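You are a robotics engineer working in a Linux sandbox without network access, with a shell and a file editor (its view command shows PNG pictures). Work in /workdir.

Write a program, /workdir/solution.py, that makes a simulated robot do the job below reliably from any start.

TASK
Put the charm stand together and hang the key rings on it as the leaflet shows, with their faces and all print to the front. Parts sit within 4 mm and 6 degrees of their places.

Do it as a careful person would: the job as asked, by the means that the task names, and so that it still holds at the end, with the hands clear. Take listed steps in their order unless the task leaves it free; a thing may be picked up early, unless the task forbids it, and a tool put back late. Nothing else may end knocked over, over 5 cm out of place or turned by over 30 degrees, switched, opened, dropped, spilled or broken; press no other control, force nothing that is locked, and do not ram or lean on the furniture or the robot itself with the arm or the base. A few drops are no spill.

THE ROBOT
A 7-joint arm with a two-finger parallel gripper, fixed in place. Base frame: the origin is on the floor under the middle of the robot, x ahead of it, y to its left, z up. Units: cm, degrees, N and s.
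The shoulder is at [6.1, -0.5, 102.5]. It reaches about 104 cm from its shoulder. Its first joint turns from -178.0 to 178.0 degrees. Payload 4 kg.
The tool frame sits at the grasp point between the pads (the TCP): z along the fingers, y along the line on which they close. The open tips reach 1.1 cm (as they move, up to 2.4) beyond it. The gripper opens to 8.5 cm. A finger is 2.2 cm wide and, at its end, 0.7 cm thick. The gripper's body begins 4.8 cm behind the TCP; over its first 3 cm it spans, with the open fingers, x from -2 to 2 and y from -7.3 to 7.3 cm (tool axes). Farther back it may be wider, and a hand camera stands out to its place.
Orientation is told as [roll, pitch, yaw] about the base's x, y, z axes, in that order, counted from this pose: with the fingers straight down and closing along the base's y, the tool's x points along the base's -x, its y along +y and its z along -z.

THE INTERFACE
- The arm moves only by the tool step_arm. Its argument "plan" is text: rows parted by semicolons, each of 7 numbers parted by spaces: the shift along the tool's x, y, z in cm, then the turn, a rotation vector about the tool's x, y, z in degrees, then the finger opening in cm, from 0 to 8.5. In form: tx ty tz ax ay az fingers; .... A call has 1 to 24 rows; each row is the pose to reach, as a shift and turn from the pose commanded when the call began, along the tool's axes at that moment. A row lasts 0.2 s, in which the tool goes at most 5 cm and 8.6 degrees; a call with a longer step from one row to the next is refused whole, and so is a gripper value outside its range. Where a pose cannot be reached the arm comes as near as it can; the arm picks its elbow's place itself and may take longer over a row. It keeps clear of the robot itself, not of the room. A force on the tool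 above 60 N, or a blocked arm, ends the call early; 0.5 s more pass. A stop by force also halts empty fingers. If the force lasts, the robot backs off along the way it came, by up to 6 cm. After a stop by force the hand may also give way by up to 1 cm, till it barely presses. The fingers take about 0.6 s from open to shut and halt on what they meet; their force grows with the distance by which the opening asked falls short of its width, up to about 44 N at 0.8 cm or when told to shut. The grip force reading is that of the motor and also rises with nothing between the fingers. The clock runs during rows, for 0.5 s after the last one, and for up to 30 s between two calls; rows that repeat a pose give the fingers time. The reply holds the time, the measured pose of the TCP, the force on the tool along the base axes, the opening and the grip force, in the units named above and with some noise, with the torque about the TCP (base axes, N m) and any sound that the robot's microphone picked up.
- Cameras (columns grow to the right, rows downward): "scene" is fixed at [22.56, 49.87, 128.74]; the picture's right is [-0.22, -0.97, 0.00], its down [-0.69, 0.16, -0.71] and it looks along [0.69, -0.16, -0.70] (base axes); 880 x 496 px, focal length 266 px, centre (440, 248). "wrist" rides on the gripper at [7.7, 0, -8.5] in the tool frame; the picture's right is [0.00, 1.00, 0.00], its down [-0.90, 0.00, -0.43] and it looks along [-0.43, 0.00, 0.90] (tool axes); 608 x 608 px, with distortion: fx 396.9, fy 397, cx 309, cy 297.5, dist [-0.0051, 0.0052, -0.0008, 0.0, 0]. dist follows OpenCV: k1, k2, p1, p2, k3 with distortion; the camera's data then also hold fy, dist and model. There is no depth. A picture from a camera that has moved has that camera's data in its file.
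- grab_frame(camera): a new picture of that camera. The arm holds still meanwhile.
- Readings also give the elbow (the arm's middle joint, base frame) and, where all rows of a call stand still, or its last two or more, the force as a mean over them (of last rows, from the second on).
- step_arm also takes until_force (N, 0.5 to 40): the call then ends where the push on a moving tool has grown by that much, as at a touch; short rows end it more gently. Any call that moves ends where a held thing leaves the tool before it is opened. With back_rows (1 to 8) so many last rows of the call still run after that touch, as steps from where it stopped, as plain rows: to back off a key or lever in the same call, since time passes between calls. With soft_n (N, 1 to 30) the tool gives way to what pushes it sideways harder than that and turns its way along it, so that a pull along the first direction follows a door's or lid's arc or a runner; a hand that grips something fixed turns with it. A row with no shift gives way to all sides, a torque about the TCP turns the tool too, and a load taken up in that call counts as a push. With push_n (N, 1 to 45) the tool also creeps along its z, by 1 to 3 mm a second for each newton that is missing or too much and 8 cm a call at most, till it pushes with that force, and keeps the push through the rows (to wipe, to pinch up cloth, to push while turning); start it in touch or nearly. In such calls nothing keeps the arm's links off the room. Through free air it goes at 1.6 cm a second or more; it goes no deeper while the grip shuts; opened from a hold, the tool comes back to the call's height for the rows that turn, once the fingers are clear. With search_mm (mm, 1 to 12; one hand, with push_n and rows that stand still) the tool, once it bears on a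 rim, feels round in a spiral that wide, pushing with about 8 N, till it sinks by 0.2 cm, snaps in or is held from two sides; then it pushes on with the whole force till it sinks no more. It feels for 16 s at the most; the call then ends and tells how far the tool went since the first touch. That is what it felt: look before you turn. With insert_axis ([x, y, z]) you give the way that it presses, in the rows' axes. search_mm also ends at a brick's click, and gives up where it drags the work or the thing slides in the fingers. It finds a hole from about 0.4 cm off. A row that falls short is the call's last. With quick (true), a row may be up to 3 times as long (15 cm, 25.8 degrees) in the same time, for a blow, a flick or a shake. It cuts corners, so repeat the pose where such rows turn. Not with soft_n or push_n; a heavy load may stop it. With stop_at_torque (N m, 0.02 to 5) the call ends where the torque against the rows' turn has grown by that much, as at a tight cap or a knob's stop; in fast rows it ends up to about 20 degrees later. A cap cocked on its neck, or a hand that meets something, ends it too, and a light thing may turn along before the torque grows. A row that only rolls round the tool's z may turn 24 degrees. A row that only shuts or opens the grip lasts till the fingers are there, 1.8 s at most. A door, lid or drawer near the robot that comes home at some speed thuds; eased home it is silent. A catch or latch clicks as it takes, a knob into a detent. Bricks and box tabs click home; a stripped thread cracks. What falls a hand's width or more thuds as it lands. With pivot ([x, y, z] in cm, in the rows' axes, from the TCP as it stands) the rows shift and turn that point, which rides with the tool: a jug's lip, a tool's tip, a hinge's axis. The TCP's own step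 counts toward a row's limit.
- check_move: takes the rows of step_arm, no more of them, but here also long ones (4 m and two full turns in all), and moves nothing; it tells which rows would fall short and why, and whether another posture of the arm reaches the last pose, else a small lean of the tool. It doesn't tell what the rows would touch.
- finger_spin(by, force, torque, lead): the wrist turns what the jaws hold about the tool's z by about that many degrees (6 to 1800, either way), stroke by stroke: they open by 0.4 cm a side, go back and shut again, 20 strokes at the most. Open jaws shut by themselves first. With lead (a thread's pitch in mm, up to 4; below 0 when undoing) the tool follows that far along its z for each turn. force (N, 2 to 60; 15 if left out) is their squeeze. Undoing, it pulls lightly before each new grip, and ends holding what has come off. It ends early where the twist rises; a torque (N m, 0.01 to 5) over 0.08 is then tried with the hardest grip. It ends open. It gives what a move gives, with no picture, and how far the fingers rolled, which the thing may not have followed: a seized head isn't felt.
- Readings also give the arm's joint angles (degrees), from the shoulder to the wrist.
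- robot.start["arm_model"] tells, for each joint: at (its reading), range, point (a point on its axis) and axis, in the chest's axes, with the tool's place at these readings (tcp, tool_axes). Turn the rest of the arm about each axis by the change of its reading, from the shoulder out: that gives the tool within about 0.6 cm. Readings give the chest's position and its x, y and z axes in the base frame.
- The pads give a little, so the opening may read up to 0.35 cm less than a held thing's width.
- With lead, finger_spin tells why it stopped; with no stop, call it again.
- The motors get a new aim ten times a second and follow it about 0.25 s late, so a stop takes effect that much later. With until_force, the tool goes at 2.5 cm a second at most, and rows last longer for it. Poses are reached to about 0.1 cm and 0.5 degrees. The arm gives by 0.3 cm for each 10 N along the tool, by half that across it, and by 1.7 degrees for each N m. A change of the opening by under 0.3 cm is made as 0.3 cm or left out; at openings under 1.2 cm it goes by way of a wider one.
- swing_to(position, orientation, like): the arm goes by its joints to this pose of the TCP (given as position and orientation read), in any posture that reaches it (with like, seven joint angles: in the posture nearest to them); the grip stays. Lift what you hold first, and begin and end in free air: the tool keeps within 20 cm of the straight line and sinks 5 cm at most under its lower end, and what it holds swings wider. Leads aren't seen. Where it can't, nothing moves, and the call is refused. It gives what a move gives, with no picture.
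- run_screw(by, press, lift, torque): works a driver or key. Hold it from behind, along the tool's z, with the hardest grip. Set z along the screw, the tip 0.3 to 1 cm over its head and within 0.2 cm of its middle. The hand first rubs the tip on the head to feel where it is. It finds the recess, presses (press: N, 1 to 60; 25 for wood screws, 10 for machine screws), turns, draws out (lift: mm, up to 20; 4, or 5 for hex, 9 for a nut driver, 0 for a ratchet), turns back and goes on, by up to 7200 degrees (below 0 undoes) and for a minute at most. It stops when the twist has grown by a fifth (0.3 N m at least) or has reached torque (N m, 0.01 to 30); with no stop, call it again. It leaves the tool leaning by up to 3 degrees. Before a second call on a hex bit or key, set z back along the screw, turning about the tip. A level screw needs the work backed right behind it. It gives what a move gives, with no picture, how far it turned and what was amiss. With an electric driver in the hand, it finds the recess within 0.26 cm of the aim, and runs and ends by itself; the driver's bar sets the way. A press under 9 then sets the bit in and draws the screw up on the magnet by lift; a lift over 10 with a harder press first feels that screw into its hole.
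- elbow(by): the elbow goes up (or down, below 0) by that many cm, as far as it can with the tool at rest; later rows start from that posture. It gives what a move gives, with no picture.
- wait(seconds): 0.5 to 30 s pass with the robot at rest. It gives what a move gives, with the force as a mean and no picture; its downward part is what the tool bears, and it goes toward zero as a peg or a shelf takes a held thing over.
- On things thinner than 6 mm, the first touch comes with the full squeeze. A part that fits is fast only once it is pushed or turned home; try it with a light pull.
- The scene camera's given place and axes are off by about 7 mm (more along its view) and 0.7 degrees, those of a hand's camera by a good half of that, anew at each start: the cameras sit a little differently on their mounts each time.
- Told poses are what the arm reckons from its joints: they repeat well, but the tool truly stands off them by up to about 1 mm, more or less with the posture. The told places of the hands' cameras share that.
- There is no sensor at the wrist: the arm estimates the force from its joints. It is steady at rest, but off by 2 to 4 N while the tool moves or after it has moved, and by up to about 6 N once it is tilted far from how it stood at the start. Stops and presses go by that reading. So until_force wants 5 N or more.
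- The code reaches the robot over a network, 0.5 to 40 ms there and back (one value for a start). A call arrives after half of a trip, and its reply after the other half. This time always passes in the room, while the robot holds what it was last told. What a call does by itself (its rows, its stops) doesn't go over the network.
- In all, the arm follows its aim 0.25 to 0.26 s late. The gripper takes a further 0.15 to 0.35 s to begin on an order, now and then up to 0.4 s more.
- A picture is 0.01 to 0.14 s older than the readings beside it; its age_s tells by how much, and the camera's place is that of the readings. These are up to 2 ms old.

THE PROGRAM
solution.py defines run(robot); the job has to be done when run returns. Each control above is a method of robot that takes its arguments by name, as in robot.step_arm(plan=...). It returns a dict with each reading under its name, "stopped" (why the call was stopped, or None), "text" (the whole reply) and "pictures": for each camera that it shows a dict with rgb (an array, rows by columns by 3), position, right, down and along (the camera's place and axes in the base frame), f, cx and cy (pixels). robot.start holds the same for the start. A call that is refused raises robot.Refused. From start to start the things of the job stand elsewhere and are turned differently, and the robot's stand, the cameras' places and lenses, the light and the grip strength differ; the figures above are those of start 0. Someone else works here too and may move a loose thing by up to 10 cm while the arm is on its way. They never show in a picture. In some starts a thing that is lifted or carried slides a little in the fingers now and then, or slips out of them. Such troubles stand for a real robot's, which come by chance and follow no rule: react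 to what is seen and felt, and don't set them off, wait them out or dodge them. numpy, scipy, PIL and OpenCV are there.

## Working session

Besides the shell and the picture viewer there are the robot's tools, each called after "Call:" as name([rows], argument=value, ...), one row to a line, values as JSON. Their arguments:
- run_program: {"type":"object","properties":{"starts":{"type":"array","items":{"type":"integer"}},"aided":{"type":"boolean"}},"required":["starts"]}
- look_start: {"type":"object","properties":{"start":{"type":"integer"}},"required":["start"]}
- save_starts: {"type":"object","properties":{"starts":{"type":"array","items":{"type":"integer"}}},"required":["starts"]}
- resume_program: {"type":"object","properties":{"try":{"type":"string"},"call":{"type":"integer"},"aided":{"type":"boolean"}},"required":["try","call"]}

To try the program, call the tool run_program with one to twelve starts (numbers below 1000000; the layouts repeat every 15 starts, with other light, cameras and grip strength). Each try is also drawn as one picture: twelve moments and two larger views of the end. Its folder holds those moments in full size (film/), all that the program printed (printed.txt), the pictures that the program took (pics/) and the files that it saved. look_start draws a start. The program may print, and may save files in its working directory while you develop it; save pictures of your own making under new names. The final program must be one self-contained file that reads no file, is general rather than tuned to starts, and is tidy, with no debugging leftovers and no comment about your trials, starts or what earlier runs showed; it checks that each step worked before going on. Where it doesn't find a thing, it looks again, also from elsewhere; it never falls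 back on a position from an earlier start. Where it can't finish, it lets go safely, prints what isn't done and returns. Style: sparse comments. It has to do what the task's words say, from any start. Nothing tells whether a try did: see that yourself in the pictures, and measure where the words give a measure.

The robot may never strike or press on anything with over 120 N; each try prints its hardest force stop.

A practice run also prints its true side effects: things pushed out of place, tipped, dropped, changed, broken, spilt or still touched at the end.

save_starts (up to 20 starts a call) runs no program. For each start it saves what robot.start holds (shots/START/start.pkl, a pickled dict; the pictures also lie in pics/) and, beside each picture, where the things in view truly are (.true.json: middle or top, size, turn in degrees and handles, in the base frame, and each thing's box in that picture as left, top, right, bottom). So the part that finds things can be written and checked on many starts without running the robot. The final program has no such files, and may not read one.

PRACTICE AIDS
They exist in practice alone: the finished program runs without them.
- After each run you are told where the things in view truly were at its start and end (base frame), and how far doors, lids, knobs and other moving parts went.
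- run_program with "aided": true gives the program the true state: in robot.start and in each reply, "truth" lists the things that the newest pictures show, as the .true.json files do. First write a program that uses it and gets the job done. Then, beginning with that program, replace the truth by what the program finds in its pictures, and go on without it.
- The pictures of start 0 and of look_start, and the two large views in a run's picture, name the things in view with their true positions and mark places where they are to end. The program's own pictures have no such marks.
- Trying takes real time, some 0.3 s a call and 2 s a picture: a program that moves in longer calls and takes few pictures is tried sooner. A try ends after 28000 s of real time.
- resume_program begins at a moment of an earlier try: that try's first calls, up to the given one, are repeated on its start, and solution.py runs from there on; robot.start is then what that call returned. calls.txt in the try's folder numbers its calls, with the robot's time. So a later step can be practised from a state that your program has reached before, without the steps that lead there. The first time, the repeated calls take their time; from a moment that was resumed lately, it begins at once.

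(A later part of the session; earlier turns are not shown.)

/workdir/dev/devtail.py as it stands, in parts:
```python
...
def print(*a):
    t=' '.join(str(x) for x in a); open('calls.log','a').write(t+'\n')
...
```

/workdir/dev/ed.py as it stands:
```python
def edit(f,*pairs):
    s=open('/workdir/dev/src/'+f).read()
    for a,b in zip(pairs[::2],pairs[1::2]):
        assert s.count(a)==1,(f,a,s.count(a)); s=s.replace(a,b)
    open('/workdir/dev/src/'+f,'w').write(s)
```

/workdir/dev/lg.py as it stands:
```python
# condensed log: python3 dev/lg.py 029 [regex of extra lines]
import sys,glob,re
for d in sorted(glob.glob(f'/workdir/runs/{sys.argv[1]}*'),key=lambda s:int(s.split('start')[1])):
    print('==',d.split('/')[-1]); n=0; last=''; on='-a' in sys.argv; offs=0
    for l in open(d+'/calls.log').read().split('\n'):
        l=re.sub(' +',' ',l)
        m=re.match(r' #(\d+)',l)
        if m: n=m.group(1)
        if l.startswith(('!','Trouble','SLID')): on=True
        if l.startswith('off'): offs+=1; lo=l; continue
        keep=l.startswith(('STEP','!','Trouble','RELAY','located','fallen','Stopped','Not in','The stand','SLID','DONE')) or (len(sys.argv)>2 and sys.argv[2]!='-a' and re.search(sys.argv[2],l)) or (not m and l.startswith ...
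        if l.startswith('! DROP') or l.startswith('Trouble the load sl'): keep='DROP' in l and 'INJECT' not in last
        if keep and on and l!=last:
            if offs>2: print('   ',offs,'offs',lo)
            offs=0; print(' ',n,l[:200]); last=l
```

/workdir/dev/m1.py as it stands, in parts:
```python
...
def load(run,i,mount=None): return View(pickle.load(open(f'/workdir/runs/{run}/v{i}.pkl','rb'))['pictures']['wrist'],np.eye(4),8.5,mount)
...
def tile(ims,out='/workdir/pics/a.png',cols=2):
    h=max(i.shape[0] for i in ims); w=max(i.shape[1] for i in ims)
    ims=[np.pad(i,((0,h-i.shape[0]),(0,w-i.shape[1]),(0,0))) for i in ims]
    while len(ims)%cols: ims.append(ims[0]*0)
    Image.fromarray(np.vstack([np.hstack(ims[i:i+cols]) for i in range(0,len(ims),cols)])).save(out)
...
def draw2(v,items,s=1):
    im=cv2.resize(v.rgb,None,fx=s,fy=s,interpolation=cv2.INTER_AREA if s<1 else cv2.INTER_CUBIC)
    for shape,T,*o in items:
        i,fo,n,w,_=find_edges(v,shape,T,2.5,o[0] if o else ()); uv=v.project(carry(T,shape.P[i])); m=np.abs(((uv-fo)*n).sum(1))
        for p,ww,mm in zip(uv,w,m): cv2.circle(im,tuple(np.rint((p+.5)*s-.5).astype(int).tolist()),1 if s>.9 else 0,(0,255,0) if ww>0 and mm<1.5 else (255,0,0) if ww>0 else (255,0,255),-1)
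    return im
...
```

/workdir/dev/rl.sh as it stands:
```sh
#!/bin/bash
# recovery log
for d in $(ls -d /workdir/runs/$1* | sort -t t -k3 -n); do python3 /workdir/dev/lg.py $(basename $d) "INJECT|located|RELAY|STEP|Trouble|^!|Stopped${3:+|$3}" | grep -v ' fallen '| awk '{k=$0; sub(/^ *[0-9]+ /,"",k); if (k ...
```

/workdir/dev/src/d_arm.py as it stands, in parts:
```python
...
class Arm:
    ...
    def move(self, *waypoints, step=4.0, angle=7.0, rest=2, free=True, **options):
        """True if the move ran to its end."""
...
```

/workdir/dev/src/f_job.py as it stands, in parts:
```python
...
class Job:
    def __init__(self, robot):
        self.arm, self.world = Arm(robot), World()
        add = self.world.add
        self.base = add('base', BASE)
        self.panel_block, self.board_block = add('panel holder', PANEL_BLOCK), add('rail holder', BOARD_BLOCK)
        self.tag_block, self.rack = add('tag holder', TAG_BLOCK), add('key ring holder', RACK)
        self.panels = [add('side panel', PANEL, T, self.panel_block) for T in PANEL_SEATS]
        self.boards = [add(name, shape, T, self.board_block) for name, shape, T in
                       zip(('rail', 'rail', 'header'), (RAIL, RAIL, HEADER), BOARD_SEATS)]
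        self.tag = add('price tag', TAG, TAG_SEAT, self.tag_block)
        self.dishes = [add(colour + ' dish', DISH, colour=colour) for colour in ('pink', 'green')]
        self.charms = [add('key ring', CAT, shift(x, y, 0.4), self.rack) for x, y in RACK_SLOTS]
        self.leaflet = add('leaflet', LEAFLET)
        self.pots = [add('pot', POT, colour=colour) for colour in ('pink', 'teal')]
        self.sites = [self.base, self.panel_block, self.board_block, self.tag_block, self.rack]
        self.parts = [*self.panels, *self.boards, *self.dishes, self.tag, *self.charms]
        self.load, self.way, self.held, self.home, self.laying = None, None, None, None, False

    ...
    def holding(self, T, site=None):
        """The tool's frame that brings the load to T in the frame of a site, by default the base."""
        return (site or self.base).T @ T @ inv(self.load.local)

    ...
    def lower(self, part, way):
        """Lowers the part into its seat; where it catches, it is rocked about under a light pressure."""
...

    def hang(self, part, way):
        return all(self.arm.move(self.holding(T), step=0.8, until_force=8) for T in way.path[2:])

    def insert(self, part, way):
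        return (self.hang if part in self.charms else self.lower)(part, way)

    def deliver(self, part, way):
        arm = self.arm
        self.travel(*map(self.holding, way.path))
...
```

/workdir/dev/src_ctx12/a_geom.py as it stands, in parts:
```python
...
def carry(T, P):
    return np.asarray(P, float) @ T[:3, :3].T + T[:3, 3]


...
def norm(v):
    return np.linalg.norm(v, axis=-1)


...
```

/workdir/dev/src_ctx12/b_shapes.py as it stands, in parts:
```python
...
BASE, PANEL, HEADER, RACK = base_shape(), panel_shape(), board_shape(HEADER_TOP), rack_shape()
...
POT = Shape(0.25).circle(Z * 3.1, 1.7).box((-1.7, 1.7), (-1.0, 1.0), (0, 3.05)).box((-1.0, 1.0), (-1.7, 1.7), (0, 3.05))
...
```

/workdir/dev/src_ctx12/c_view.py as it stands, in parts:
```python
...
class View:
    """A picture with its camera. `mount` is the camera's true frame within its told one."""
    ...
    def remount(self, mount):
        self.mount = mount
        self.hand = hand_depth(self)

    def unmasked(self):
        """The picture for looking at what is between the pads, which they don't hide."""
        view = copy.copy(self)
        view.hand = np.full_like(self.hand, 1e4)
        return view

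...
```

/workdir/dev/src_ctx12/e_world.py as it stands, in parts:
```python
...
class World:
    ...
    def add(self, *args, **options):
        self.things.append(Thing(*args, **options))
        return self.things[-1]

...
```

```bash
cd /workdir/dev && python3 - <<'E'
from ed import edit
edit('f_job.py',"""        self.pots = [add('pot', POT, colour=colour) for colour in ('pink', 'teal')]
""","""        for colour in ('pink', 'teal'):
            add('pot', POT, colour=colour)
""","""    def hang(self, part, way):
        return all(self.arm.move(self.holding(T), step=0.8, until_force=8) for T in way.path[2:])

    def insert(self, part, way):
        return (self.hang if part in self.charms else self.lower)(part, way)
""","""    def insert(self, part, way):
        if part in self.charms:
            return all(self.arm.move(self.holding(T), step=0.8, until_force=8) for T in way.path[2:])
        return self.lower(part, way)
""")
E
sed -i 's/\*j.pots/*[t for t in th if t.shape is POT]/' synth.py; ./go.sh '(4,)' 4 '(5,14)'
```

```text
(no output)
```

Call:
run_program(starts=[152,153,144,154,155,156], aided=true)

```text
start 152: the program ran to its end; ended at 300 s after 164 calls; force stops 0; side effects: none; picture: runs/041_start152/film.png
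truly, at the start (base frame, cm): slotted stand base middle [66.0, 36.2, 75.2], turned -162.0 degrees; stepped side panel middle [73.7, 17.1, 85.4], turned -44.0 degrees; stepped side panel middle [79.1, 11.8, 85.4], turned -44.0 degrees; peg rail middle [45.9, 48.0, 76.1], turned 42.0 degrees; peg rail middle [41.9, 52.5, 76.1], turned 42.0 degrees; header sign middle [37.0, 58.0, 78.4], turned 42.0 degrees; price tag middle [60.1, 1.7, 76.5], turned -59.0 degrees; pink clay dish middle [92.6, 8.0, 75.1], turned 76.0 degrees; green clay dish middle [81.3, -1.3, 75.1], turned -35.0 degrees; orange cat key ring middle [37.6, 19.2, 77.3], turned -30.0 degrees; green cat key ring middle [53.8, 10.1, 77.3], turned -30.0 degrees; orange cat key ring middle [43.0, 16.2, 77.3], turned -30.0 degrees; green cat key ring middle [48.4, 13.1, 77.3], turned -30.0 degrees; blue bear key ring middle [46.0, 21.4, 77.3], turned -30.0 degrees; yellow bear key ring middle [51.4, 18.3, 77.3], turned -30.0 degrees; blue bear key ring middle [56.8, 15.3, 77.3], turned -30.0 degrees
truly, at the end (base frame, cm): slotted stand base middle [61.1, 34.4, 75.2], turned -23.0 degrees; stepped side panel middle [72.6, 32.8, 85.4], turned -23.0 degrees; stepped side panel middle [52.0, 41.6, 85.4], turned -23.0 degrees; peg rail middle [62.1, 36.9, 95.2], turned -23.0 degrees; peg rail middle [60.6, 33.2, 86.4], turned -23.0 degrees; header sign middle [63.7, 40.5, 97.5], turned -23.0 degrees; price tag middle [60.1, 1.7, 76.5], turned -59.0 degrees; pink clay dish middle [92.6, 8.0, 75.1], turned 76.0 degrees; green clay dish middle [81.3, -1.3, 75.1], turned -35.0 degrees; orange cat key ring middle [37.6, 19.2, 77.3], turned -30.0 degrees; green cat key ring middle [53.8, 10.1, 77.3], turned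 -30.0 degrees; orange cat key ring middle [43.0, 16.2, 77.3], turned -30.0 degrees; green cat key ring middle [48.4, 13.1, 77.3], turned -30.0 degrees; blue bear key ring middle [46.0, 21.4, 77.3], turned -30.0 degrees; yellow bear key ring middle [51.4, 18.3, 77.3], turned -30.0 degrees; blue bear key ring middle [56.8, 15.3, 77.3], turned -30.0 degrees

start 153: the program ran to its end; ended at 447 s after 234 calls; force stops 0; side effects: none; picture: runs/041_start153/film.png
truly, at the start (base frame, cm): slotted stand base middle [56.7, 32.2, 75.2], turned 162.0 degrees; stepped side panel middle [76.2, 17.2, 85.4], turned -43.0 degrees; stepped side panel middle [81.7, 12.0, 85.4], turned -43.0 degrees; peg rail middle [35.5, 42.3, 76.1], turned 41.0 degrees; peg rail middle [31.5, 46.8, 76.1], turned 41.0 degrees; header sign middle [26.7, 52.3, 78.4], turned 41.0 degrees; price tag middle [68.2, 2.9, 76.5], turned -17.0 degrees; pink clay dish middle [58.6, -5.3, 75.1], turned 91.0 degrees; green clay dish middle [76.1, -4.4, 75.1], turned 163.0 degrees; orange cat key ring middle [37.2, 18.7, 77.3], turned -55.0 degrees; green cat key ring middle [47.8, 3.4, 77.3], turned -55.0 degrees; orange cat key ring middle [40.7, 13.6, 77.3], turned -55.0 degrees; green cat key ring middle [44.2, 8.5, 77.3], turned -55.0 degrees; blue bear key ring middle [45.7, 17.0, 77.3], turned -55.0 degrees; yellow bear key ring middle [49.2, 11.9, 77.3], turned -55.0 degrees; blue bear key ring middle [52.7, 6.8, 77.3], turned -55.0 degrees
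truly, at the end (base frame, cm): slotted stand base middle [57.8, 32.4, 75.2], turned -25.0 degrees; stepped side panel middle [69.2, 30.4, 85.4], turned -25.0 degrees; stepped side panel middle [48.9, 39.8, 85.4], turned -25.0 degrees; peg rail middle [59.0, 34.9, 95.2], turned -25.0 degrees; peg rail middle [57.2, 31.2, 86.4], turned -25.0 degrees; header sign middle [60.6, 38.4, 97.5], turned -25.0 degrees; price tag middle [68.2, 2.9, 76.5], turned -17.0 degrees; pink clay dish middle [58.6, -5.3, 75.1], turned 91.0 degrees; green clay dish middle [76.1, -4.4, 75.1], turned 163.0 degrees; orange cat key ring middle [37.2, 18.7, 77.3], turned -55.0 degrees; green cat key ring middle [47.8, 3.4, 77.3], turned -55.0 degrees; orange cat key ring middle [40.7, 13.6, 77.3], turned -55.0 degrees; green cat key ring middle [44.2, 8.5, 77.3], turned -55.0 degrees; blue bear key ring middle [45.7, 17.0, 77.3], turned -55.0 degrees; yellow bear key ring middle [49.2, 11.9, 77.3], turned -55.0 degrees; blue bear key ring middle [52.7, 6.8, 77.3], turned -55.0 degrees

start 144: the program ran to its end; ended at 256 s after 151 calls; force stops 0; side effects: none; picture: runs/041_start144/film.png
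truly, at the start (base frame, cm): slotted stand base middle [56.2, 38.9, 75.2], turned -3.0 degrees; stepped side panel middle [75.0, 25.1, 85.4], turned -48.0 degrees; stepped side panel middle [80.1, 19.4, 85.4], turned -48.0 degrees; peg rail middle [33.8, 46.8, 76.1], turned 44.0 degrees; peg rail middle [29.6, 51.2, 76.1], turned 44.0 degrees; header sign middle [24.6, 56.5, 78.4], turned 44.0 degrees; price tag middle [61.6, 8.7, 76.5], turned -23.0 degrees; pink clay dish middle [70.5, -6.5, 75.1], turned 152.0 degrees; green clay dish middle [82.9, 8.2, 75.1], turned -160.0 degrees; orange cat key ring middle [26.8, 26.3, 77.3], turned -48.0 degrees; green cat key ring middle [39.2, 12.5, 77.3], turned -48.0 degrees; orange cat key ring middle [30.9, 21.7, 77.3], turned -48.0 degrees; green cat key ring middle [35.1, 17.1, 77.3], turned -48.0 degrees; blue bear key ring middle [35.4, 25.7, 77.3], turned -48.0 degrees; yellow bear key ring middle [39.5, 21.1, 77.3], turned -48.0 degrees; blue bear key ring middle [43.7, 16.5, 77.3], turned -48.0 degrees
truly, at the end (base frame, cm): slotted stand base middle [56.2, 39.0, 75.2], turned -3.0 degrees; stepped side panel middle [67.6, 41.4, 85.4], turned -3.0 degrees; stepped side panel middle [45.2, 42.7, 85.4], turned -3.0 degrees; peg rail middle [56.4, 41.7, 95.2], turned -3.0 degrees; peg rail middle [56.1, 37.7, 86.4], turned -3.0 degrees; header sign middle [56.6, 45.6, 97.5], turned -3.0 degrees; price tag middle [61.6, 8.7, 76.5], turned -23.0 degrees; pink clay dish middle [70.5, -6.5, 75.1], turned 152.0 degrees; green clay dish middle [82.9, 8.2, 75.1], turned -160.0 degrees; orange cat key ring middle [26.8, 26.3, 77.3], turned -48.0 degrees; green cat key ring middle [39.2, 12.5, 77.3], turned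 -48.0 degrees; orange cat key ring middle [30.9, 21.7, 77.3], turned -48.0 degrees; green cat key ring middle [35.1, 17.1, 77.3], turned -48.0 degrees; blue bear key ring middle [35.4, 25.7, 77.3], turned -48.0 degrees; yellow bear key ring middle [39.5, 21.1, 77.3], turned -48.0 degrees; blue bear key ring middle [43.7, 16.5, 77.3], turned -48.0 degrees

start 154: the program ran to its end; ended at 306 s after 184 calls; force stops 0; side effects: none; picture: runs/041_start154/film.png
truly, at the start (base frame, cm): slotted stand base middle [66.1, 30.3, 75.2], turned 40.0 degrees; stepped side panel middle [81.0, 14.9, 85.4], turned -17.0 degrees; stepped side panel middle [88.2, 12.7, 85.4], turned -17.0 degrees; peg rail middle [42.5, 33.9, 76.1], turned 48.0 degrees; peg rail middle [38.0, 37.9, 76.1], turned 48.0 degrees; header sign middle [32.5, 42.8, 78.4], turned 48.0 degrees; price tag middle [75.6, -2.4, 76.5], turned -77.0 degrees; pink clay dish middle [67.7, 6.2, 75.1], turned -79.0 degrees; green clay dish middle [79.6, -16.0, 75.1], turned 131.0 degrees; orange cat key ring middle [42.6, 11.9, 77.3], turned -47.0 degrees; green cat key ring middle [55.4, -1.6, 77.3], turned -47.0 degrees; orange cat key ring middle [46.9, 7.4, 77.3], turned -47.0 degrees; green cat key ring middle [51.1, 2.9, 77.3], turned -47.0 degrees; blue bear key ring middle [51.2, 11.5, 77.3], turned -47.0 degrees; yellow bear key ring middle [55.5, 7.0, 77.3], turned -47.0 degrees; blue bear key ring middle [59.7, 2.5, 77.3], turned -47.0 degrees
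truly, at the end (base frame, cm): slotted stand base middle [66.4, 32.6, 75.2], turned -19.0 degrees; stepped side panel middle [78.0, 31.7, 85.4], turned -20.0 degrees; stepped side panel middle [56.9, 39.2, 85.4], turned -19.0 degrees; peg rail middle [67.3, 35.2, 95.2], turned -19.0 degrees; peg rail middle [66.0, 31.4, 86.4], turned -19.0 degrees; header sign middle [68.6, 38.8, 97.5], turned -19.0 degrees; price tag middle [75.6, -2.4, 76.5], turned -77.0 degrees; pink clay dish middle [67.7, 6.2, 75.1], turned -79.0 degrees; green clay dish middle [79.6, -16.0, 75.1], turned 131.0 degrees; orange cat key ring middle [42.6, 11.9, 77.3], turned -47.0 degrees; green cat key ring middle [55.4, -1.6, 77.3], turned -47.0 degrees; orange cat key ring middle [46.9, 7.4, 77.3], turned -47.0 degrees; green cat key ring middle [51.1, 2.9, 77.3], turned -47.0 degrees; blue bear key ring middle [51.2, 11.5, 77.3], turned -47.0 degrees; yellow bear key ring middle [55.5, 7.0, 77.3], turned -47.0 degrees; blue bear key ring middle [59.7, 2.5, 77.3], turned -47.0 degrees

start 155: the program crashed; ended at 326 s after 443 calls; force stops 0; side effects: none; picture: runs/041_start155/film.png
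truly, at the start (base frame, cm): slotted stand base middle [63.7, 38.6, 75.2], turned -28.0 degrees; stepped side panel middle [82.3, 22.7, 85.4], turned -20.0 degrees; stepped side panel middle [89.4, 20.2, 85.4], turned -20.0 degrees; peg rail middle [40.5, 43.8, 76.1], turned 49.0 degrees; peg rail middle [36.0, 47.8, 76.1], turned 49.0 degrees; header sign middle [30.5, 52.6, 78.4], turned 49.0 degrees; price tag middle [70.6, 15.5, 76.5], turned -58.0 degrees; pink clay dish middle [63.3, 11.8, 75.1], turned -65.0 degrees; green clay dish middle [74.7, -6.3, 75.1], turned 152.0 degrees; orange cat key ring middle [38.2, 30.1, 77.3], turned -49.0 degrees; green cat key ring middle [50.4, 16.1, 77.3], turned -49.0 degrees; orange cat key ring middle [42.2, 25.4, 77.3], turned -49.0 degrees; green cat key ring middle [46.3, 20.7, 77.3], turned -49.0 degrees; blue bear key ring middle [46.8, 29.4, 77.3], turned -49.0 degrees; yellow bear key ring middle [50.8, 24.7, 77.3], turned -49.0 degrees; blue bear key ring middle [54.9, 20.0, 77.3], turned -49.0 degrees
truly, at the end (base frame, cm): slotted stand base middle [63.8, 38.5, 75.2], turned -14.0 degrees; stepped side panel middle [75.3, 38.7, 85.4], turned -14.0 degrees; stepped side panel middle [53.6, 44.0, 85.4], turned -14.0 degrees; peg rail middle [64.4, 41.1, 95.2], turned -14.0 degrees; peg rail middle [63.4, 37.2, 86.4], turned -14.0 degrees; header sign middle [39.1, 51.4, 75.9], turned 46.0 degrees; price tag middle [70.6, 15.5, 76.5], turned -58.0 degrees; pink clay dish middle [63.3, 11.8, 75.1], turned -65.0 degrees; green clay dish middle [74.7, -6.3, 75.1], turned 152.0 degrees; orange cat key ring middle [38.2, 30.1, 77.3], turned -49.0 degrees; green cat key ring middle [50.4, 16.1, 77.3],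 turned -49.0 degrees; orange cat key ring middle [42.2, 25.4, 77.3], turned -49.0 degrees; green cat key ring middle [46.3, 20.7, 77.3], turned -49.0 degrees; blue bear key ring middle [46.8, 29.4, 77.3], turned -49.0 degrees; yellow bear key ring middle [50.8, 24.7, 77.3], turned -49.0 degrees; blue bear key ring middle [54.9, 20.0, 77.3], turned -49.0 degrees
Traceback (most recent call last):
  File "solution.py", line 2317, in run
    try: _job(robot); print('DONE')
         ~~~~^^^^^^^
  File "solution.py", line 2278, in run
    stage()
    ~~~~~^^
  File "solution.py", line 2263, in build
    if not self.persist(self.assemble, parts, place) and parts[0].shape in (PANEL, RAIL):
           ~~~~~~~~~~~~^^^^^^^^^^^^^^^^^^^^^^^^^^^^^
  File "solution.py", line 2309, in persist
    if j.k>LAST: raise End()
                 ^^^^^^^^^^^
<run_path>.End

During handling of the above exception, another exception occurred:

Traceback (most recent call last):
  File "solution.py", line 2346, in run
    try: _run(LOG)
         ~~~~^^^^^
  File "solution.py", line 2318, in run
    except End: J.rise(); print('DONE')
                ~~~~~~^^
  File "solution.py", line 1959, in rise
    raise Trouble('the arm was stopped on its way up')
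<run_path>.Trouble: the arm was stopped on its way up

start 156: the program ran to its end; ended at 522 s after 257 calls; force stops 0; side effects: none; picture: runs/041_start156/film.png
truly, at the start (base frame, cm): slotted stand base middle [70.3, 33.5, 75.2], turned 53.0 degrees; stepped side panel middle [83.2, 15.2, 85.4], turned -57.0 degrees; stepped side panel middle [87.4, 8.8, 85.4], turned -57.0 degrees; peg rail middle [41.4, 36.5, 76.1], turned 31.0 degrees; peg rail middle [38.3, 41.7, 76.1], turned 31.0 degrees; header sign middle [34.6, 48.0, 78.4], turned 31.0 degrees; price tag middle [72.2, 9.2, 76.5], turned -22.0 degrees; pink clay dish middle [78.0, -12.5, 75.1], turned -81.0 degrees; green clay dish middle [69.6, -4.1, 75.1], turned 39.0 degrees; orange cat key ring middle [44.2, 25.3, 77.3], turned -61.0 degrees; green cat key ring middle [53.2, 9.0, 77.3], turned -61.0 degrees; orange cat key ring middle [47.2, 19.8, 77.3], turned -61.0 degrees; green cat key ring middle [50.2, 14.4, 77.3], turned -61.0 degrees; blue bear key ring middle [52.5, 22.7, 77.3], turned -61.0 degrees; yellow bear key ring middle [55.4, 17.3, 77.3], turned -61.0 degrees; blue bear key ring middle [58.4, 11.9, 77.3], turned -61.0 degrees
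truly, at the end (base frame, cm): slotted stand base middle [69.6, 33.2, 75.2], turned -11.0 degrees; stepped side panel middle [81.2, 34.0, 85.4], turned -11.0 degrees; stepped side panel middle [96.8, 14.6, 79.2], turned -58.0 degrees; peg rail middle [41.4, 36.5, 76.1], turned 31.0 degrees; peg rail middle [38.3, 41.7, 76.1], turned 31.0 degrees; header sign middle [34.6, 48.0, 78.4], turned 31.0 degrees; price tag middle [72.2, 9.2, 76.5], turned -22.0 degrees; pink clay dish middle [78.0, -12.5, 75.1], turned -81.0 degrees; green clay dish middle [69.6, -4.1, 75.1], turned 39.0 degrees; orange cat key ring middle [44.2, 25.3, 77.3], turned -61.0 degrees; green cat key ring middle [53.2, 9.0, 77.3], turned -61.0 degrees; orange cat key ring middle [47.2, 19.8, 77.3], turned -61.0 degrees; green cat key ring middle [50.2, 14.4, 77.3], turned -61.0 degrees; blue bear key ring middle [52.5, 22.7, 77.3], turned -61.0 degrees; yellow bear key ring middle [55.4, 17.3, 77.3], turned -61.0 degrees; blue bear key ring middle [58.4, 11.9, 77.3], turned -61.0 degrees
```

```bash
cd /workdir && dev/rl.sh 041 34
```

```text
== 041_start144
    4 offs off free [ 0.1 0.01 -0.04 0.14 -0.09 0.15]
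  115 ! INJECT header
  116 Trouble: the load slipped out of the fingers.
  116 ! DROP header [24.6 56.5 77.8]
  125 located header [24.3 56.4 78.3] axes up [-0. 0.01 1. ]
  125 STEP header 1.43 tilt 26 0.9 0.1
  150 DONE
== 041_start152
    5 offs off [ 0.01 -0. 0.37 0.29 -0.18 -0.09]
  126 ! INJECT header
  127 Trouble: the load slipped out of the fingers.
  127 ! DROP header [37.7 57.9 90.2]
  136 located header [36.9 57.9 78.4] axes up [0. 0.01 1. ]
  136 STEP header 1.3 tilt 34 0.9 0.1
  163 DONE
== 041_start153
    4 offs off free [ 0.03 0.01 -0.01 0.27 -0.15 0.22]
  150 ! INJECT header
  151 Trouble: the load slipped out of the fingers.
  151 ! DROP header [39.8 51.8 88.4]
  160 located header [33.7 56.1 75.7] axes up [-0.09 -1. -0. ]
  160 RELAY header 7.800000000000001 [-5.3 0.7 3.9] [-0.26 0.97 0. ] [[0.0, 0.0, -1.0], [0.0, -1.0, 0.0]]
  194 located header [59. 37.1 97.2] axes up [-0. -1. 0.09]
  194 STEP header 0.49 tilt 35 0.9 1.6
  233 DONE
== 041_start154
    4 offs off free [-0.01 -0.02 -0.02 0.12 -0.11 -0.01]
  131 ! INJECT header
  132 Trouble: the load slipped out of the fingers.
  132 ! DROP header [32.5 42.8 77.9]
  149 located header [32.5 42.8 78.4] axes up [-0. 0. 1.]
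  149 STEP header 1.1 tilt 34 0.9 0.1
  183 DONE
== 041_start155
    8 offs off free [-0.08 0. 0.16 0.1 -0.12 -0.16]
  146 ! INJECT header
  147 Trouble: the load slipped out of the fingers.
  147 ! DROP header [43.6 54.6 87.9]
  196 Trouble: the arm was stopped on its way up.
== 041_start156
  63 ! load unseen
  68 SLID
    3 offs off [-0.01 0.02 1.43 -0.19 0.05 -0.04]
  78 ! again
  79 ! load unseen
    3 offs off [-0.03 0.07 1.48 0.11 0.11 0.09]
  89 ! again
  90 ! load unseen
    3 offs off [ 0.02 -0.03 1.51 -0.05 0.03 -0.26]
  100 ! again
  101 Trouble: the side panel does not go in.
  103 ! load unseen
    3 offs off [-0.01 0.13 1.51 0.23 -0.17 0.16]
  115 ! again
  116 SLID
    3 offs off [-0. -0.01 1.59 0.04 0.04 -0.08]
  126 ! again
    4 offs off [-0.01 -0.05 1.74 -0.46 0.07 -0.08]
  140 Trouble: the side panel does not go in.
  142 ! load unseen
    4 offs off [-0.03 -0.16 1.67 -0.71 -0.04 -0.19]
  156 ! again
  157 ! load unseen
    3 offs off [-0.06 -0.05 1.65 -0.53 0.09 -0.14]
  167 ! again
  168 SLID
    4 offs off [ 0.01 -0.08 1.76 -0.44 0.11 0.15]
  180 ! again
    4 offs off [-0.03 0.05 1.54 0.11 -0.17 0.18]
  197 ! again
    8 offs off [-0.02 -0.41 2.63 -5.69 -0.05 -0.09]
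  231 located side panel [96.7 14.6 79.1] axes up [ 0.01 -1. -0. ]
  231 Trouble: the side panel is where the hand cannot take it.
```

View /workdir/runs/041_start156/film.png

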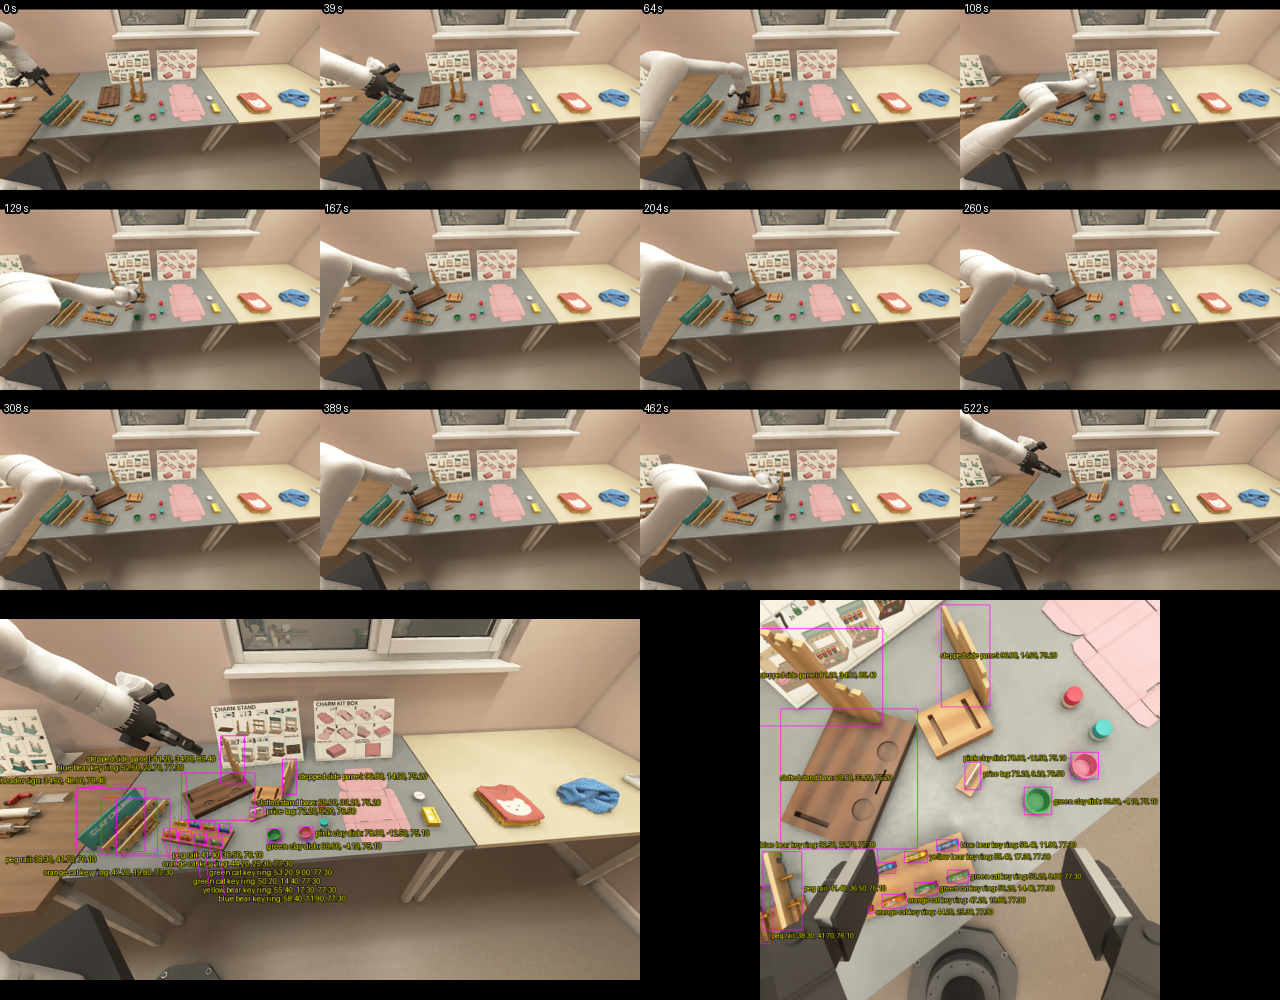

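```bash
cd /workdir && awk '/^STEP/{n++} n==2' runs/041_start156/calls.log | tr -s ' ' | cut -c1-150 | head -60; grep -n "def picviews" -A22 dev/m1.py; grep -n "def draw" -A16 dev/m1.py;  grep -n "def tile" -A8 dev/m1.py; cat dev/replay.py | head -40
```

```text
STEP side panel 1.5 tilt 50 0.9 0.0
 #59 step_ t=129 p=[79.56, 3.86, 87.16] w=2.92 F=[3, 0, -2] q=[-26, 54, -30, 84, -52, 14, 96] 
look panel holder [-0.03 -0.02 -0.03 -0.01 0.07 0.31] 0.98 333
 #61 step_ until_force=12 t=133 p=[84.12, 6.75, 82.57] w=2.92 F=[2, -2, -2] q= 
 #62 step_ t=135 p=[84.11, 6.76, 82.57] w=0.87 F=[1, -2, -2] q= 
held [ 0.03 -0.02 -0.03 -0.17 -0.14 0.08] 0.87
 #63 step_ until_force=25 t=137 p=[84.12, 6.72, 86.08] w=0.87 F=[1, -1, -5] q= 
load [ 0.01 0.01 -0. -0.32 -0.89 -0.11] 0.51 133 0.87
! load unseen
 #66 step_ t=142 p=[57.6, 32.01, 88.68] w=0.87 F=[2, -2, -3] q=[-13, 50, -38, 98, -45, 25, 109] 
look base [ 0.02 0. -0.02 -0.02 -0.01 -0.1 ] 1.0 104
load [-0.02 0.02 0. -0.21 -0.5 -0.05] 0.38 122 0.87
! load unseen
 #68 step_ t=144 p=[58.17, 35.03, 86.02] w=0.87 F=[1, -1, -2] q= 
look base [-0.02 -0.02 -0. -0. -0. -0.05] 0.99 71
load [ 0.07 0.02 -1.66 -0.4 7.74 -0.03] 0.59 141 0.87
SLID
 #70 step_ until_force=8 t=146 p=[58.32, 36.14, 87.34] w=0.87 F=[1, -1, -2] q= 
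 #71 step_ until_force=7 t=148 p=[58.3, 36.11, 86.48] w=0.87 F=[2, -1, 0] q= 
 #72 step_ until_force=7 t=149 p=[58.41, 36.55, 86.52] w=0.87 F=[2, -1, -1] q= 
 #73 step_ until_force=7 t=152 p=[58.22, 35.52, 85.86] w=0.87 F=[2, -1, -2] q= 
 #74 step_ until_force=7 t=153 p=[58.23, 35.62, 85.79] w=0.87 F=[2, -1, -2] q= stopped in row 4: the force on the tool changed by as much as was asked
off [-0.01 0.2 1.39 0.21 0.05 -0.14]
 #75 step_ t=158 p=[58.16, 35.43, 85.85] w=0.87 F=[2, 2, 2] q=[0, 48, -28, 93, -40, 25, 98] 
 #76 step_ until_force=7 t=159 p=[58.19, 35.42, 85.85] w=0.87 F=[2, 0, -1] q= stopped in row 4: the force on the tool changed by as much as was asked;
off [-0.01 0.02 1.46 0.31 -0.09 0.32]
 #77 step_ t=164 p=[58.13, 35.46, 85.85] w=0.87 F=[4, 0, 2] q=[0, 48, -28, 93, -40, 25, 97] 
 #78 step_ until_force=7 t=166 p=[58.21, 35.51, 85.85] w=0.87 F=[4, 1, 1] q= stopped in row 4: the force on the tool changed by as much as was asked; 
off [-0.01 0.02 1.43 -0.19 0.05 -0.04]
! again
 #79 step_ t=167 p=[58.22, 35.32, 87.84] w=0.87 F=[1, -1, -4] q= 
look base [-0. 0.02 -0. -0. -0. 0.07] 0.8 91
load [ 0.13 0.01 -0.08 0.06 -3.64 0.08] 0.55 130 0.87
! load unseen
 #81 step_ until_force=8 t=169 p=[58.3, 36.01, 87.29] w=0.87 F=[2, -1, -2] q= 
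 #82 step_ until_force=7 t=171 p=[58.29, 36.05, 86.43] w=0.87 F=[1, -2, -2] q= 
 #83 step_ until_force=7 t=172 p=[58.44, 36.57, 86.46] w=0.87 F=[2, -1, -4] q= 
 #84 step_ until_force=7 t=174 p=[58.25, 35.45, 85.87] w=0.87 F=[1, -1, 0] q= 
 #85 step_ until_force=7 t=176 p=[58.24, 35.49, 85.85] w=0.87 F=[2, -3, 0] q= stopped in row 4: the force on the tool changed by as much as was asked;
off [ 0.01 0.12 1.49 0.21 0.04 -0.18]
 #86 step_ t=181 p=[58.16, 35.47, 85.87] w=0.87 F=[2, -2, 2] q=[0, 49, -29, 93, -38, 24, 96] 
 #87 step_ until_force=7 t=182 p=[58.21, 35.46, 85.88] w=0.87 F=[2, -2, -1] q= stopped in row 3: the force on the tool changed by as much as was asked
off [ 0. 0.06 1.51 0.11 -0.11 -0.01]
 #88 step_ t=187 p=[58.17, 35.43, 85.88] w=0.87 F=[2, 1, 0] q=[0, 49, -29, 93, -38, 24, 96] 
 #89 step_ until_force=7 t=188 p=[58.22, 35.46, 85.85] w=0.87 F=[2, 0, -2] q= stopped in row 4: the force on the tool changed by as much as was asked;
off [-0.03 0.07 1.48 0.11 0.11 0.09]
! again
 #90 step_ t=190 p=[58.15, 35.31, 87.78] w=0.87 F=[0, -2, -3] q= 
look base [ 0.02 -0.05 0.01 -0. 0. 0.05] 0.81 90
load [-0.01 -0.01 0.38 -0.12 -0.74 0.02] 0.55 144 0.87
! load unseen
 #92 step_ until_force=8 t=192 p=[58.34, 35.97, 87.25] w=0.87 F=[1, -1, -2] q= 
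 #93 step_ until_force=7 t=194 p=[58.34, 35.94, 86.48] w=0.87 F=[2, -1, -1] q= 
 #94 step_ until_force=7 t=195 p=[58.4, 36.47, 86.47] w=0.87 F=[2, 0, -2] q= 
 #95 step_ until_force=7 t=197 p=[58.16, 35.44, 85.9] w=0.87 F=[3, -1, 0] q= 
 #96 step_ until_force=7 t=199 p=[58.16, 35.46, 85.89] w=0.87 F=[2, -1, 1] q= stopped in row 3: the force on the tool changed by as much as was asked;
off [-0.03 0.05 1.5 -0.05 -0.12 0. ]
 #97 step_ t=204 p=[58.24, 35.36, 85.88] w=0.87 F=[2, 0, 3] q=[-1, 49, -30, 93, -36, 24, 95] 
 #98 step_ until_force=7 t=205 p=[58.28, 35.43, 85.85] w=0.92 F=[3, 0, 0] q= stopped in row 4: the force on the tool changed by as much as was asked; 
off [0.03 0.1 1.48 0.24 0.18 0.17]
110:def picviews(run,mount=None):
111-    out={}
112-    for f in sorted(glob.glob(f'/workdir/runs/{run}/pics/*_wrist.json')):
113-        d=json.load(open(f)); d['rgb']=np.array(Image.open(f[:-4]+'png'))
114-        v=View(d,np.eye(4),8.5,mount); v.tool=v.told@inv(LENS); v.remount(v.mount); out[int(f.split('/')[-1][:3])]=v
115-    return out
23:def draw(v,items,scale=2,crop=None,found=False):
24-    im=cv2.resize(v.rgb,None,fx=scale,fy=scale,interpolation=cv2.INTER_CUBIC)
25-    for shape,T,*o in items:
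26-        i,fo,n,w,_=find_edges(v,shape,T,2.5,o[0] if o else ())
27-        uv=v.project(carry(T,shape.P[i]))
28-        for p,q,ww in zip(uv,fo,w):
29-            p=(p+.5)*scale-.5
30-            cv2.circle(im,(int(round(p[0])),int(round(p[1]))),1 if scale>1.4 else 0,(0,255,0) if ww>0 else (255,0,255),-1)
31-    if crop is not None:
32-        uv=np.concatenate([v.project(carry(T,s.P)) for s,T,*o in items]); lo=np.clip(uv.min(0)-crop,0,607)*scale; hi=np.clip(uv.max(0)+crop,0,608)*scale
33-        im=im[int(lo[1]):int(hi[1]),int(lo[0]):int(hi[0])]
34-    return im
35-def tile(ims,out='/workdir/pics/a.png',cols=2):
36-    h=max(i.shape[0] for i in ims); w=max(i.shape[1] for i in ims)
37-    ims=[np.pad(i,((0,h-i.shape[0]),(0,w-i.shape[1]),(0,0))) for i in ims]
38-    while len(ims)%cols: ims.append(ims[0]*0)
39-    Image.fromarray(np.vstack([np.hstack(ims[i:i+cols]) for i in range(0,len(ims),cols)])).save(out)
--
104:def draw2(v,items,s=1):
105-    im=cv2.resize(v.rgb,None,fx=s,fy=s,interpolation=cv2.INTER_AREA if s<1 else cv2.INTER_CUBIC)
106-    for shape,T,*o in items:
107-        i,fo,n,w,_=find_edges(v,shape,T,2.5,o[0] if o else ()); uv=v.project(carry(T,shape.P[i])); m=np.abs(((uv-fo)*n).sum(1))
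108-        for p,ww,mm in zip(uv,w,m): cv2.circle(im,tuple(np.rint((p+.5)*s-.5).astype(int).tolist()),1 if s>.9 else 0,(0,255,0) if ww>0 and mm<1.5 else (255,0,0) if ww>0 else (255,0,255),-1)
109-    return im
110-def picviews(run,mount=None):
111-    out={}
112-    for f in sorted(glob.glob(f'/workdir/runs/{run}/pics/*_wrist.json')):
113-        d=json.load(open(f)); d['rgb']=np.array(Image.open(f[:-4]+'png'))
114-        v=View(d,np.eye(4),8.5,mount); v.tool=v.told@inv(LENS); v.remount(v.mount); out[int(f.split('/')[-1][:3])]=v
115-    return out
35:def tile(ims,out='/workdir/pics/a.png',cols=2):
36-    h=max(i.shape[0] for i in ims); w=max(i.shape[1] for i in ims)
37-    ims=[np.pad(i,((0,h-i.shape[0]),(0,w-i.shape[1]),(0,0))) for i in ims]
38-    while len(ims)%cols: ims.append(ims[0]*0)
39-    Image.fromarray(np.vstack([np.hstack(ims[i:i+cols]) for i in range(0,len(ims),cols)])).save(out)
40-def small(v,n,label=None):
41-    im=cv2.resize(getattr(v,'rgb',v),(n,n),interpolation=cv2.INTER_AREA)
42-    if label is not None: cv2.putText(im,str(label),(3,15),0,.5,(255,255,0))
43-    return im
# replays a run's own solution.py against its log; records in-hand looks -> dev/data/<run>_loads.pkl
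import sys,pickle,os,tempfile
import numpy as np
def replay(run,hook):
    d='/workdir/runs/'+run; L=pickle.load(open(d+'/log.pkl','rb')); g={}
    exec(compile(open(d+'/solution.py').read(),'sol','exec'),g)
    class R:
        start=L[0][2]; Refused=RuntimeError; i=0
        def __getattr__(s,n):
            def f(**k):
                R.i+=1; assert L[R.i][0]==n,(R.i,n,L[R.i][0]); return L[R.i][2]
            return f
    os.chdir(tempfile.mkdtemp()); g['save']=lambda *a:None; g['print']=lambda *a:None
    hook(g,R,L)
    try: g['_run'](R())
    except Exception as e: print(run,'ended',R.i,repr(e)[:80])
if __name__=='__main__':
    for run in sys.argv[1:]:
        out=[]
        def hook(g,R,L):
            f=g['Job'].look_at_load
            def w(s,view):
                p=s.load; shape=[k for k in ('PANEL','RAIL','HEADER','TAG','DISH','CAT','BEAR') if g[k] is p.shape][0]
                first=not out or out[-1]['id']!=id(p)
                e=dict(run=run,i=R.i,id=id(p),shape=shape,held=s.held if first else out[-1]['held'],pic=L[R.i][2]['pictures']['wrist'],told=s.arm.told,width=view.width,mount=view.mount,tool=view.tool,truth=L[R.i][2].get('truth'))
                out.append(e); f(s,view); e['got']=p.local
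            g['Job'].look_at_load=w
        replay(run,hook); os.makedirs('/workdir/dev/data',exist_ok=True); pickle.dump(out,open(f'/workdir/dev/data/{run}_loads.pkl','wb')); print(run,len(out))
```

```bash
cd /workdir/dev && export OMP_NUM_THREADS=1 && python3 replay.py 041_start156 && cat t32.py && cat > t103.py <<'E'
from m1 import *
E_=pickle.load(open('data/041_start156_loads.pkl','rb'))
ims=[]
for e in E_[:7]:
    v=View(e['pic'],e['told'],e['width'],e['mount']); v.tool=e['tool']; v.remount(e['mount'])
    im=draw2(v.unmasked(),[(PANEL,v.tool@e['held'])],1); cv2.putText(im,str(e['i']),(5,20),0,.6,(255,255,0)); ims.append(im)
    t=min([t for t in e['truth'] if 'panel' in t['name']],key=lambda t:norm(np.array(t['centre'])-v.tool[:3,3]))
    T=v.tool@e['held']; print(e['i'],(np.array(t['centre'])-carry(T,(0,0,10.95)))@T[:3,:3],t['tilt'],round(np.degrees(np.arccos(T[2,2])),1))
tile(ims[:6],cols=3)
E
python3 t103.py
```

```text
041_start156 ended 1 AssertionError((1, 'grab_frame', 'step_arm'))
041_start156 0
exec(open('/workdir/dev/m1.py').read())
import copy,collections
from multiprocessing import Pool
CEN=dict(PANEL=(0,0,10.95),RAIL=(0,-1.35,1.6),HEADER=(0,0,3.9),TAG=(0,0,2.1),DISH=(0,0,1.1),CAT=(0,0,2.93),BEAR=(0,0,2.93))
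KEY=dict(PANEL=[(0,-3.5,0),(0,3.5,0)],RAIL=[(-11,0,0),(11,0,0)],HEADER=[(-11,0,0),(11,0,0)],TAG=[(0,0,0)],DISH=[(0,0,0)],CAT=[(0,0,4.55)],BEAR=[(0,0,4.55)])
D=[]
for f in sorted(glob.glob('/workdir/dev/data/*_loads.pkl')):
    for e in pickle.load(open(f,'rb')):
        T=e['tool']@e['held']; c=carry(T,CEN[e['shape']]); t=min(e['truth'],key=lambda t:norm(c-t['centre']))
        e['slip']=t['centre']-c; tilt=np.degrees(np.arccos(min(1,T[2,2]))); e['dt']=t['tilt']-tilt
        D.append(e)
def getview(e):
    v=View(e['pic'],e['told'],e['width'],e['mount']); v.tool=e['tool']; v.remount(e['mount']); return v
def pad_axes(view):
    pads = view.tool @ shift(z=tip_reach(view.width) - 1)
    across = np.cross(pads[:3, 1], Z) / norm(np.cross(pads[:3, 1], Z))
    return frame(pads[:3, 3], np.c_[across, pads[:3, 1], np.cross(across, pads[:3, 1])])
def old(view,name,T,axes):
    small=name not in('PANEL','RAIL','HEADER')
    return hunt(view,globals()[name],T,(0.08, 0.03, 0.2, 0.2, 1.5, 0.2),SLIPS[SLIPS[:, 2] > -1.7] if small else SLIPS,(),axes,.8 if small else 1)
def bare(view,name,T,axes):
    view=copy.copy(view); view.hand=view.hand*0+1e4
    return old(view,name,T,axes)
exec(open('/workdir/dev/t32b.py').read())
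def one(a):
    k,meth=a; e=D[k]; v=getview(e); T=e['tool']@e['held']; axes=pad_axes(v); rng=np.random.default_rng(k); out=[]
    for slid in (0,1):
        rot=dict(PANEL=5,BEAR=8,CAT=4,DISH=5).get(e['shape'],1)
        m=axes@nudge(np.array([0,0,-rng.uniform(.3,1.2),0,rng.uniform(-rot,rot),0])*slid)@inv(axes)
        U,fit=globals()[meth](v,e['shape'],inv(m)@T,axes)
        err=carry(U,KEY[e['shape']])-carry(T,KEY[e['shape']]); out+=[np.abs(err[:,2]).max(),norm(err[:,:2]).max(),fit.share]
    return out
if __name__=='__main__':
    ok=[k for k,e in enumerate(D) if norm(e['slip'])<.3 and abs(e['dt'])<1.6]
    cnt=collections.Counter(); use=[]
    for k in ok:
        cnt[D[k]['shape']]+=1
        if D[k]['shape'] not in('CAT','BEAR') or cnt[D[k]['shape']]%2: use.append(k)
    print(len(D),len(ok),len(use))
    for meth in sys.argv[1:]:
        t=time.time(); R=np.array(Pool(2).map(one,[(k,meth) for k in use])); print(meth,round(time.time()-t))
        for s in CEN:
            i=[n for n,k in enumerate(use) if D[k]['shape']==s]; r=R[i]
            print('  %-6s n=%d null: z90 %.2f max %.2f xy90 %.2f max %.2f sh %.2f | slid: z90 %.2f max %.2f n>.4 %d xy90 %.2f max %.2f sh %.2f'%(s,len(i),np.percentile(r[:,0],90),r[:,0].max(),np.percentile(r[:,1],90),r[:,1].max(),r[:,2].min(),np.percentile(r[:,3],90),r[:,3].max(),(r[:,3]>.4).sum(),np.percentile(r[:,4],90),r[:,4].max(),r[:,5].min()))
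        pickle.dump((use,R),open(f'/workdir/dev/data/res_{meth}.pkl','wb'))Traceback (most recent call last):
  File "/workdir/dev/t103.py", line 9, in <module>
    tile(ims[:6],cols=3)
    ~~~~^^^^^^^^^^^^^^^^
  File "/workdir/dev/m1.py", line 36, in tile
    h=max(i.shape[0] for i in ims); w=max(i.shape[1] for i in ims)
ValueError: max() iterable argument is empty
```

View /workdir/pics/a.png

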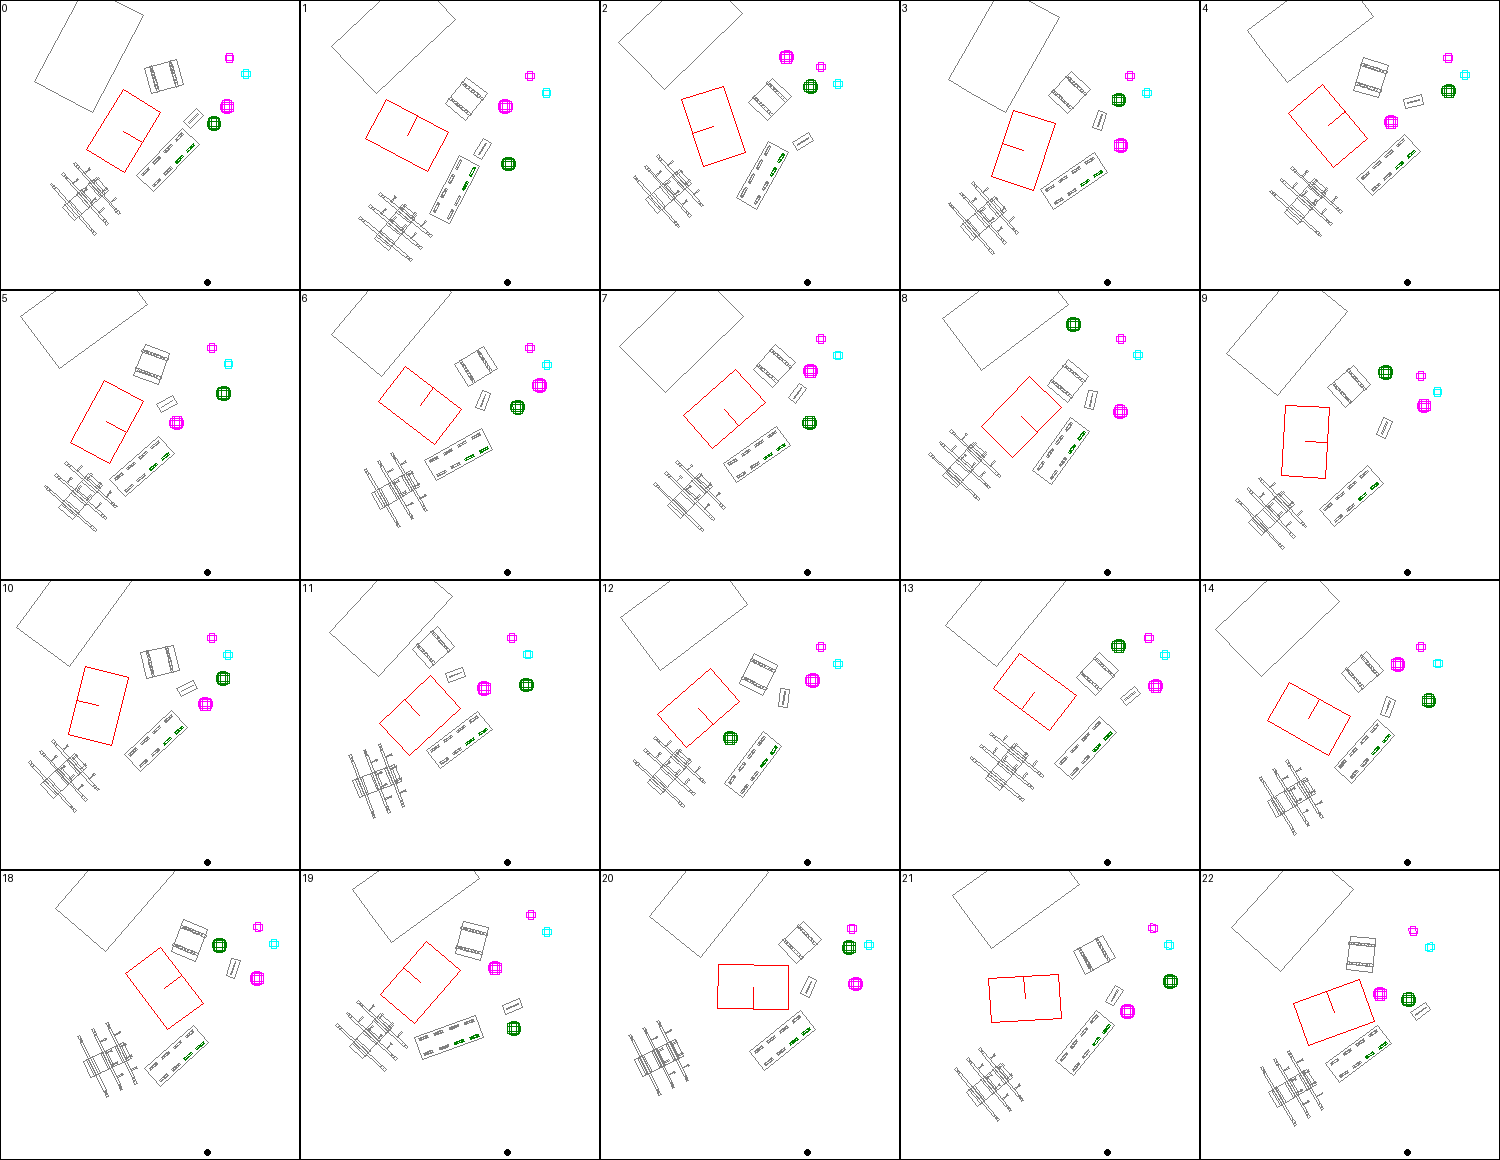

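```bash
cd /workdir/dev && export OMP_NUM_THREADS=1 && sed -i "s/    hook(g,R,L)$/    g['LOG']=R(); hook(g,R,L)/" replay.py && python3 replay.py 041_start156 && python3 t103.py
```

```text
041_start156 20
42 [ 0.07180354 -0.08898832  0.13707315] 0 nan
45 [-0.00916876 -0.12989752  0.1338749 ] 1 0.8
47 [ 0.03016333 -0.14764351  0.07137073] 1 0.8
64 [ 0.02578934  1.05639868 -1.75995931] 15 nan
67 [-0.00114973  0.98583363 -1.8402338 ] 14 0.3
69 [ 0.02990123  1.07052385 -1.76297477] 14 0.3
80 [ 0.07611976  1.07476578 -1.87865424] 24 8.1/workdir/dev/t103.py:8: RuntimeWarning: invalid value encountered in arccos
  T=v.tool@e['held']; print(e['i'],(np.array(t['centre'])-carry(T,(0,0,10.95)))@T[:3,:3],t['tilt'],round(np.degrees(np.arccos(T[2,2])),1))
```

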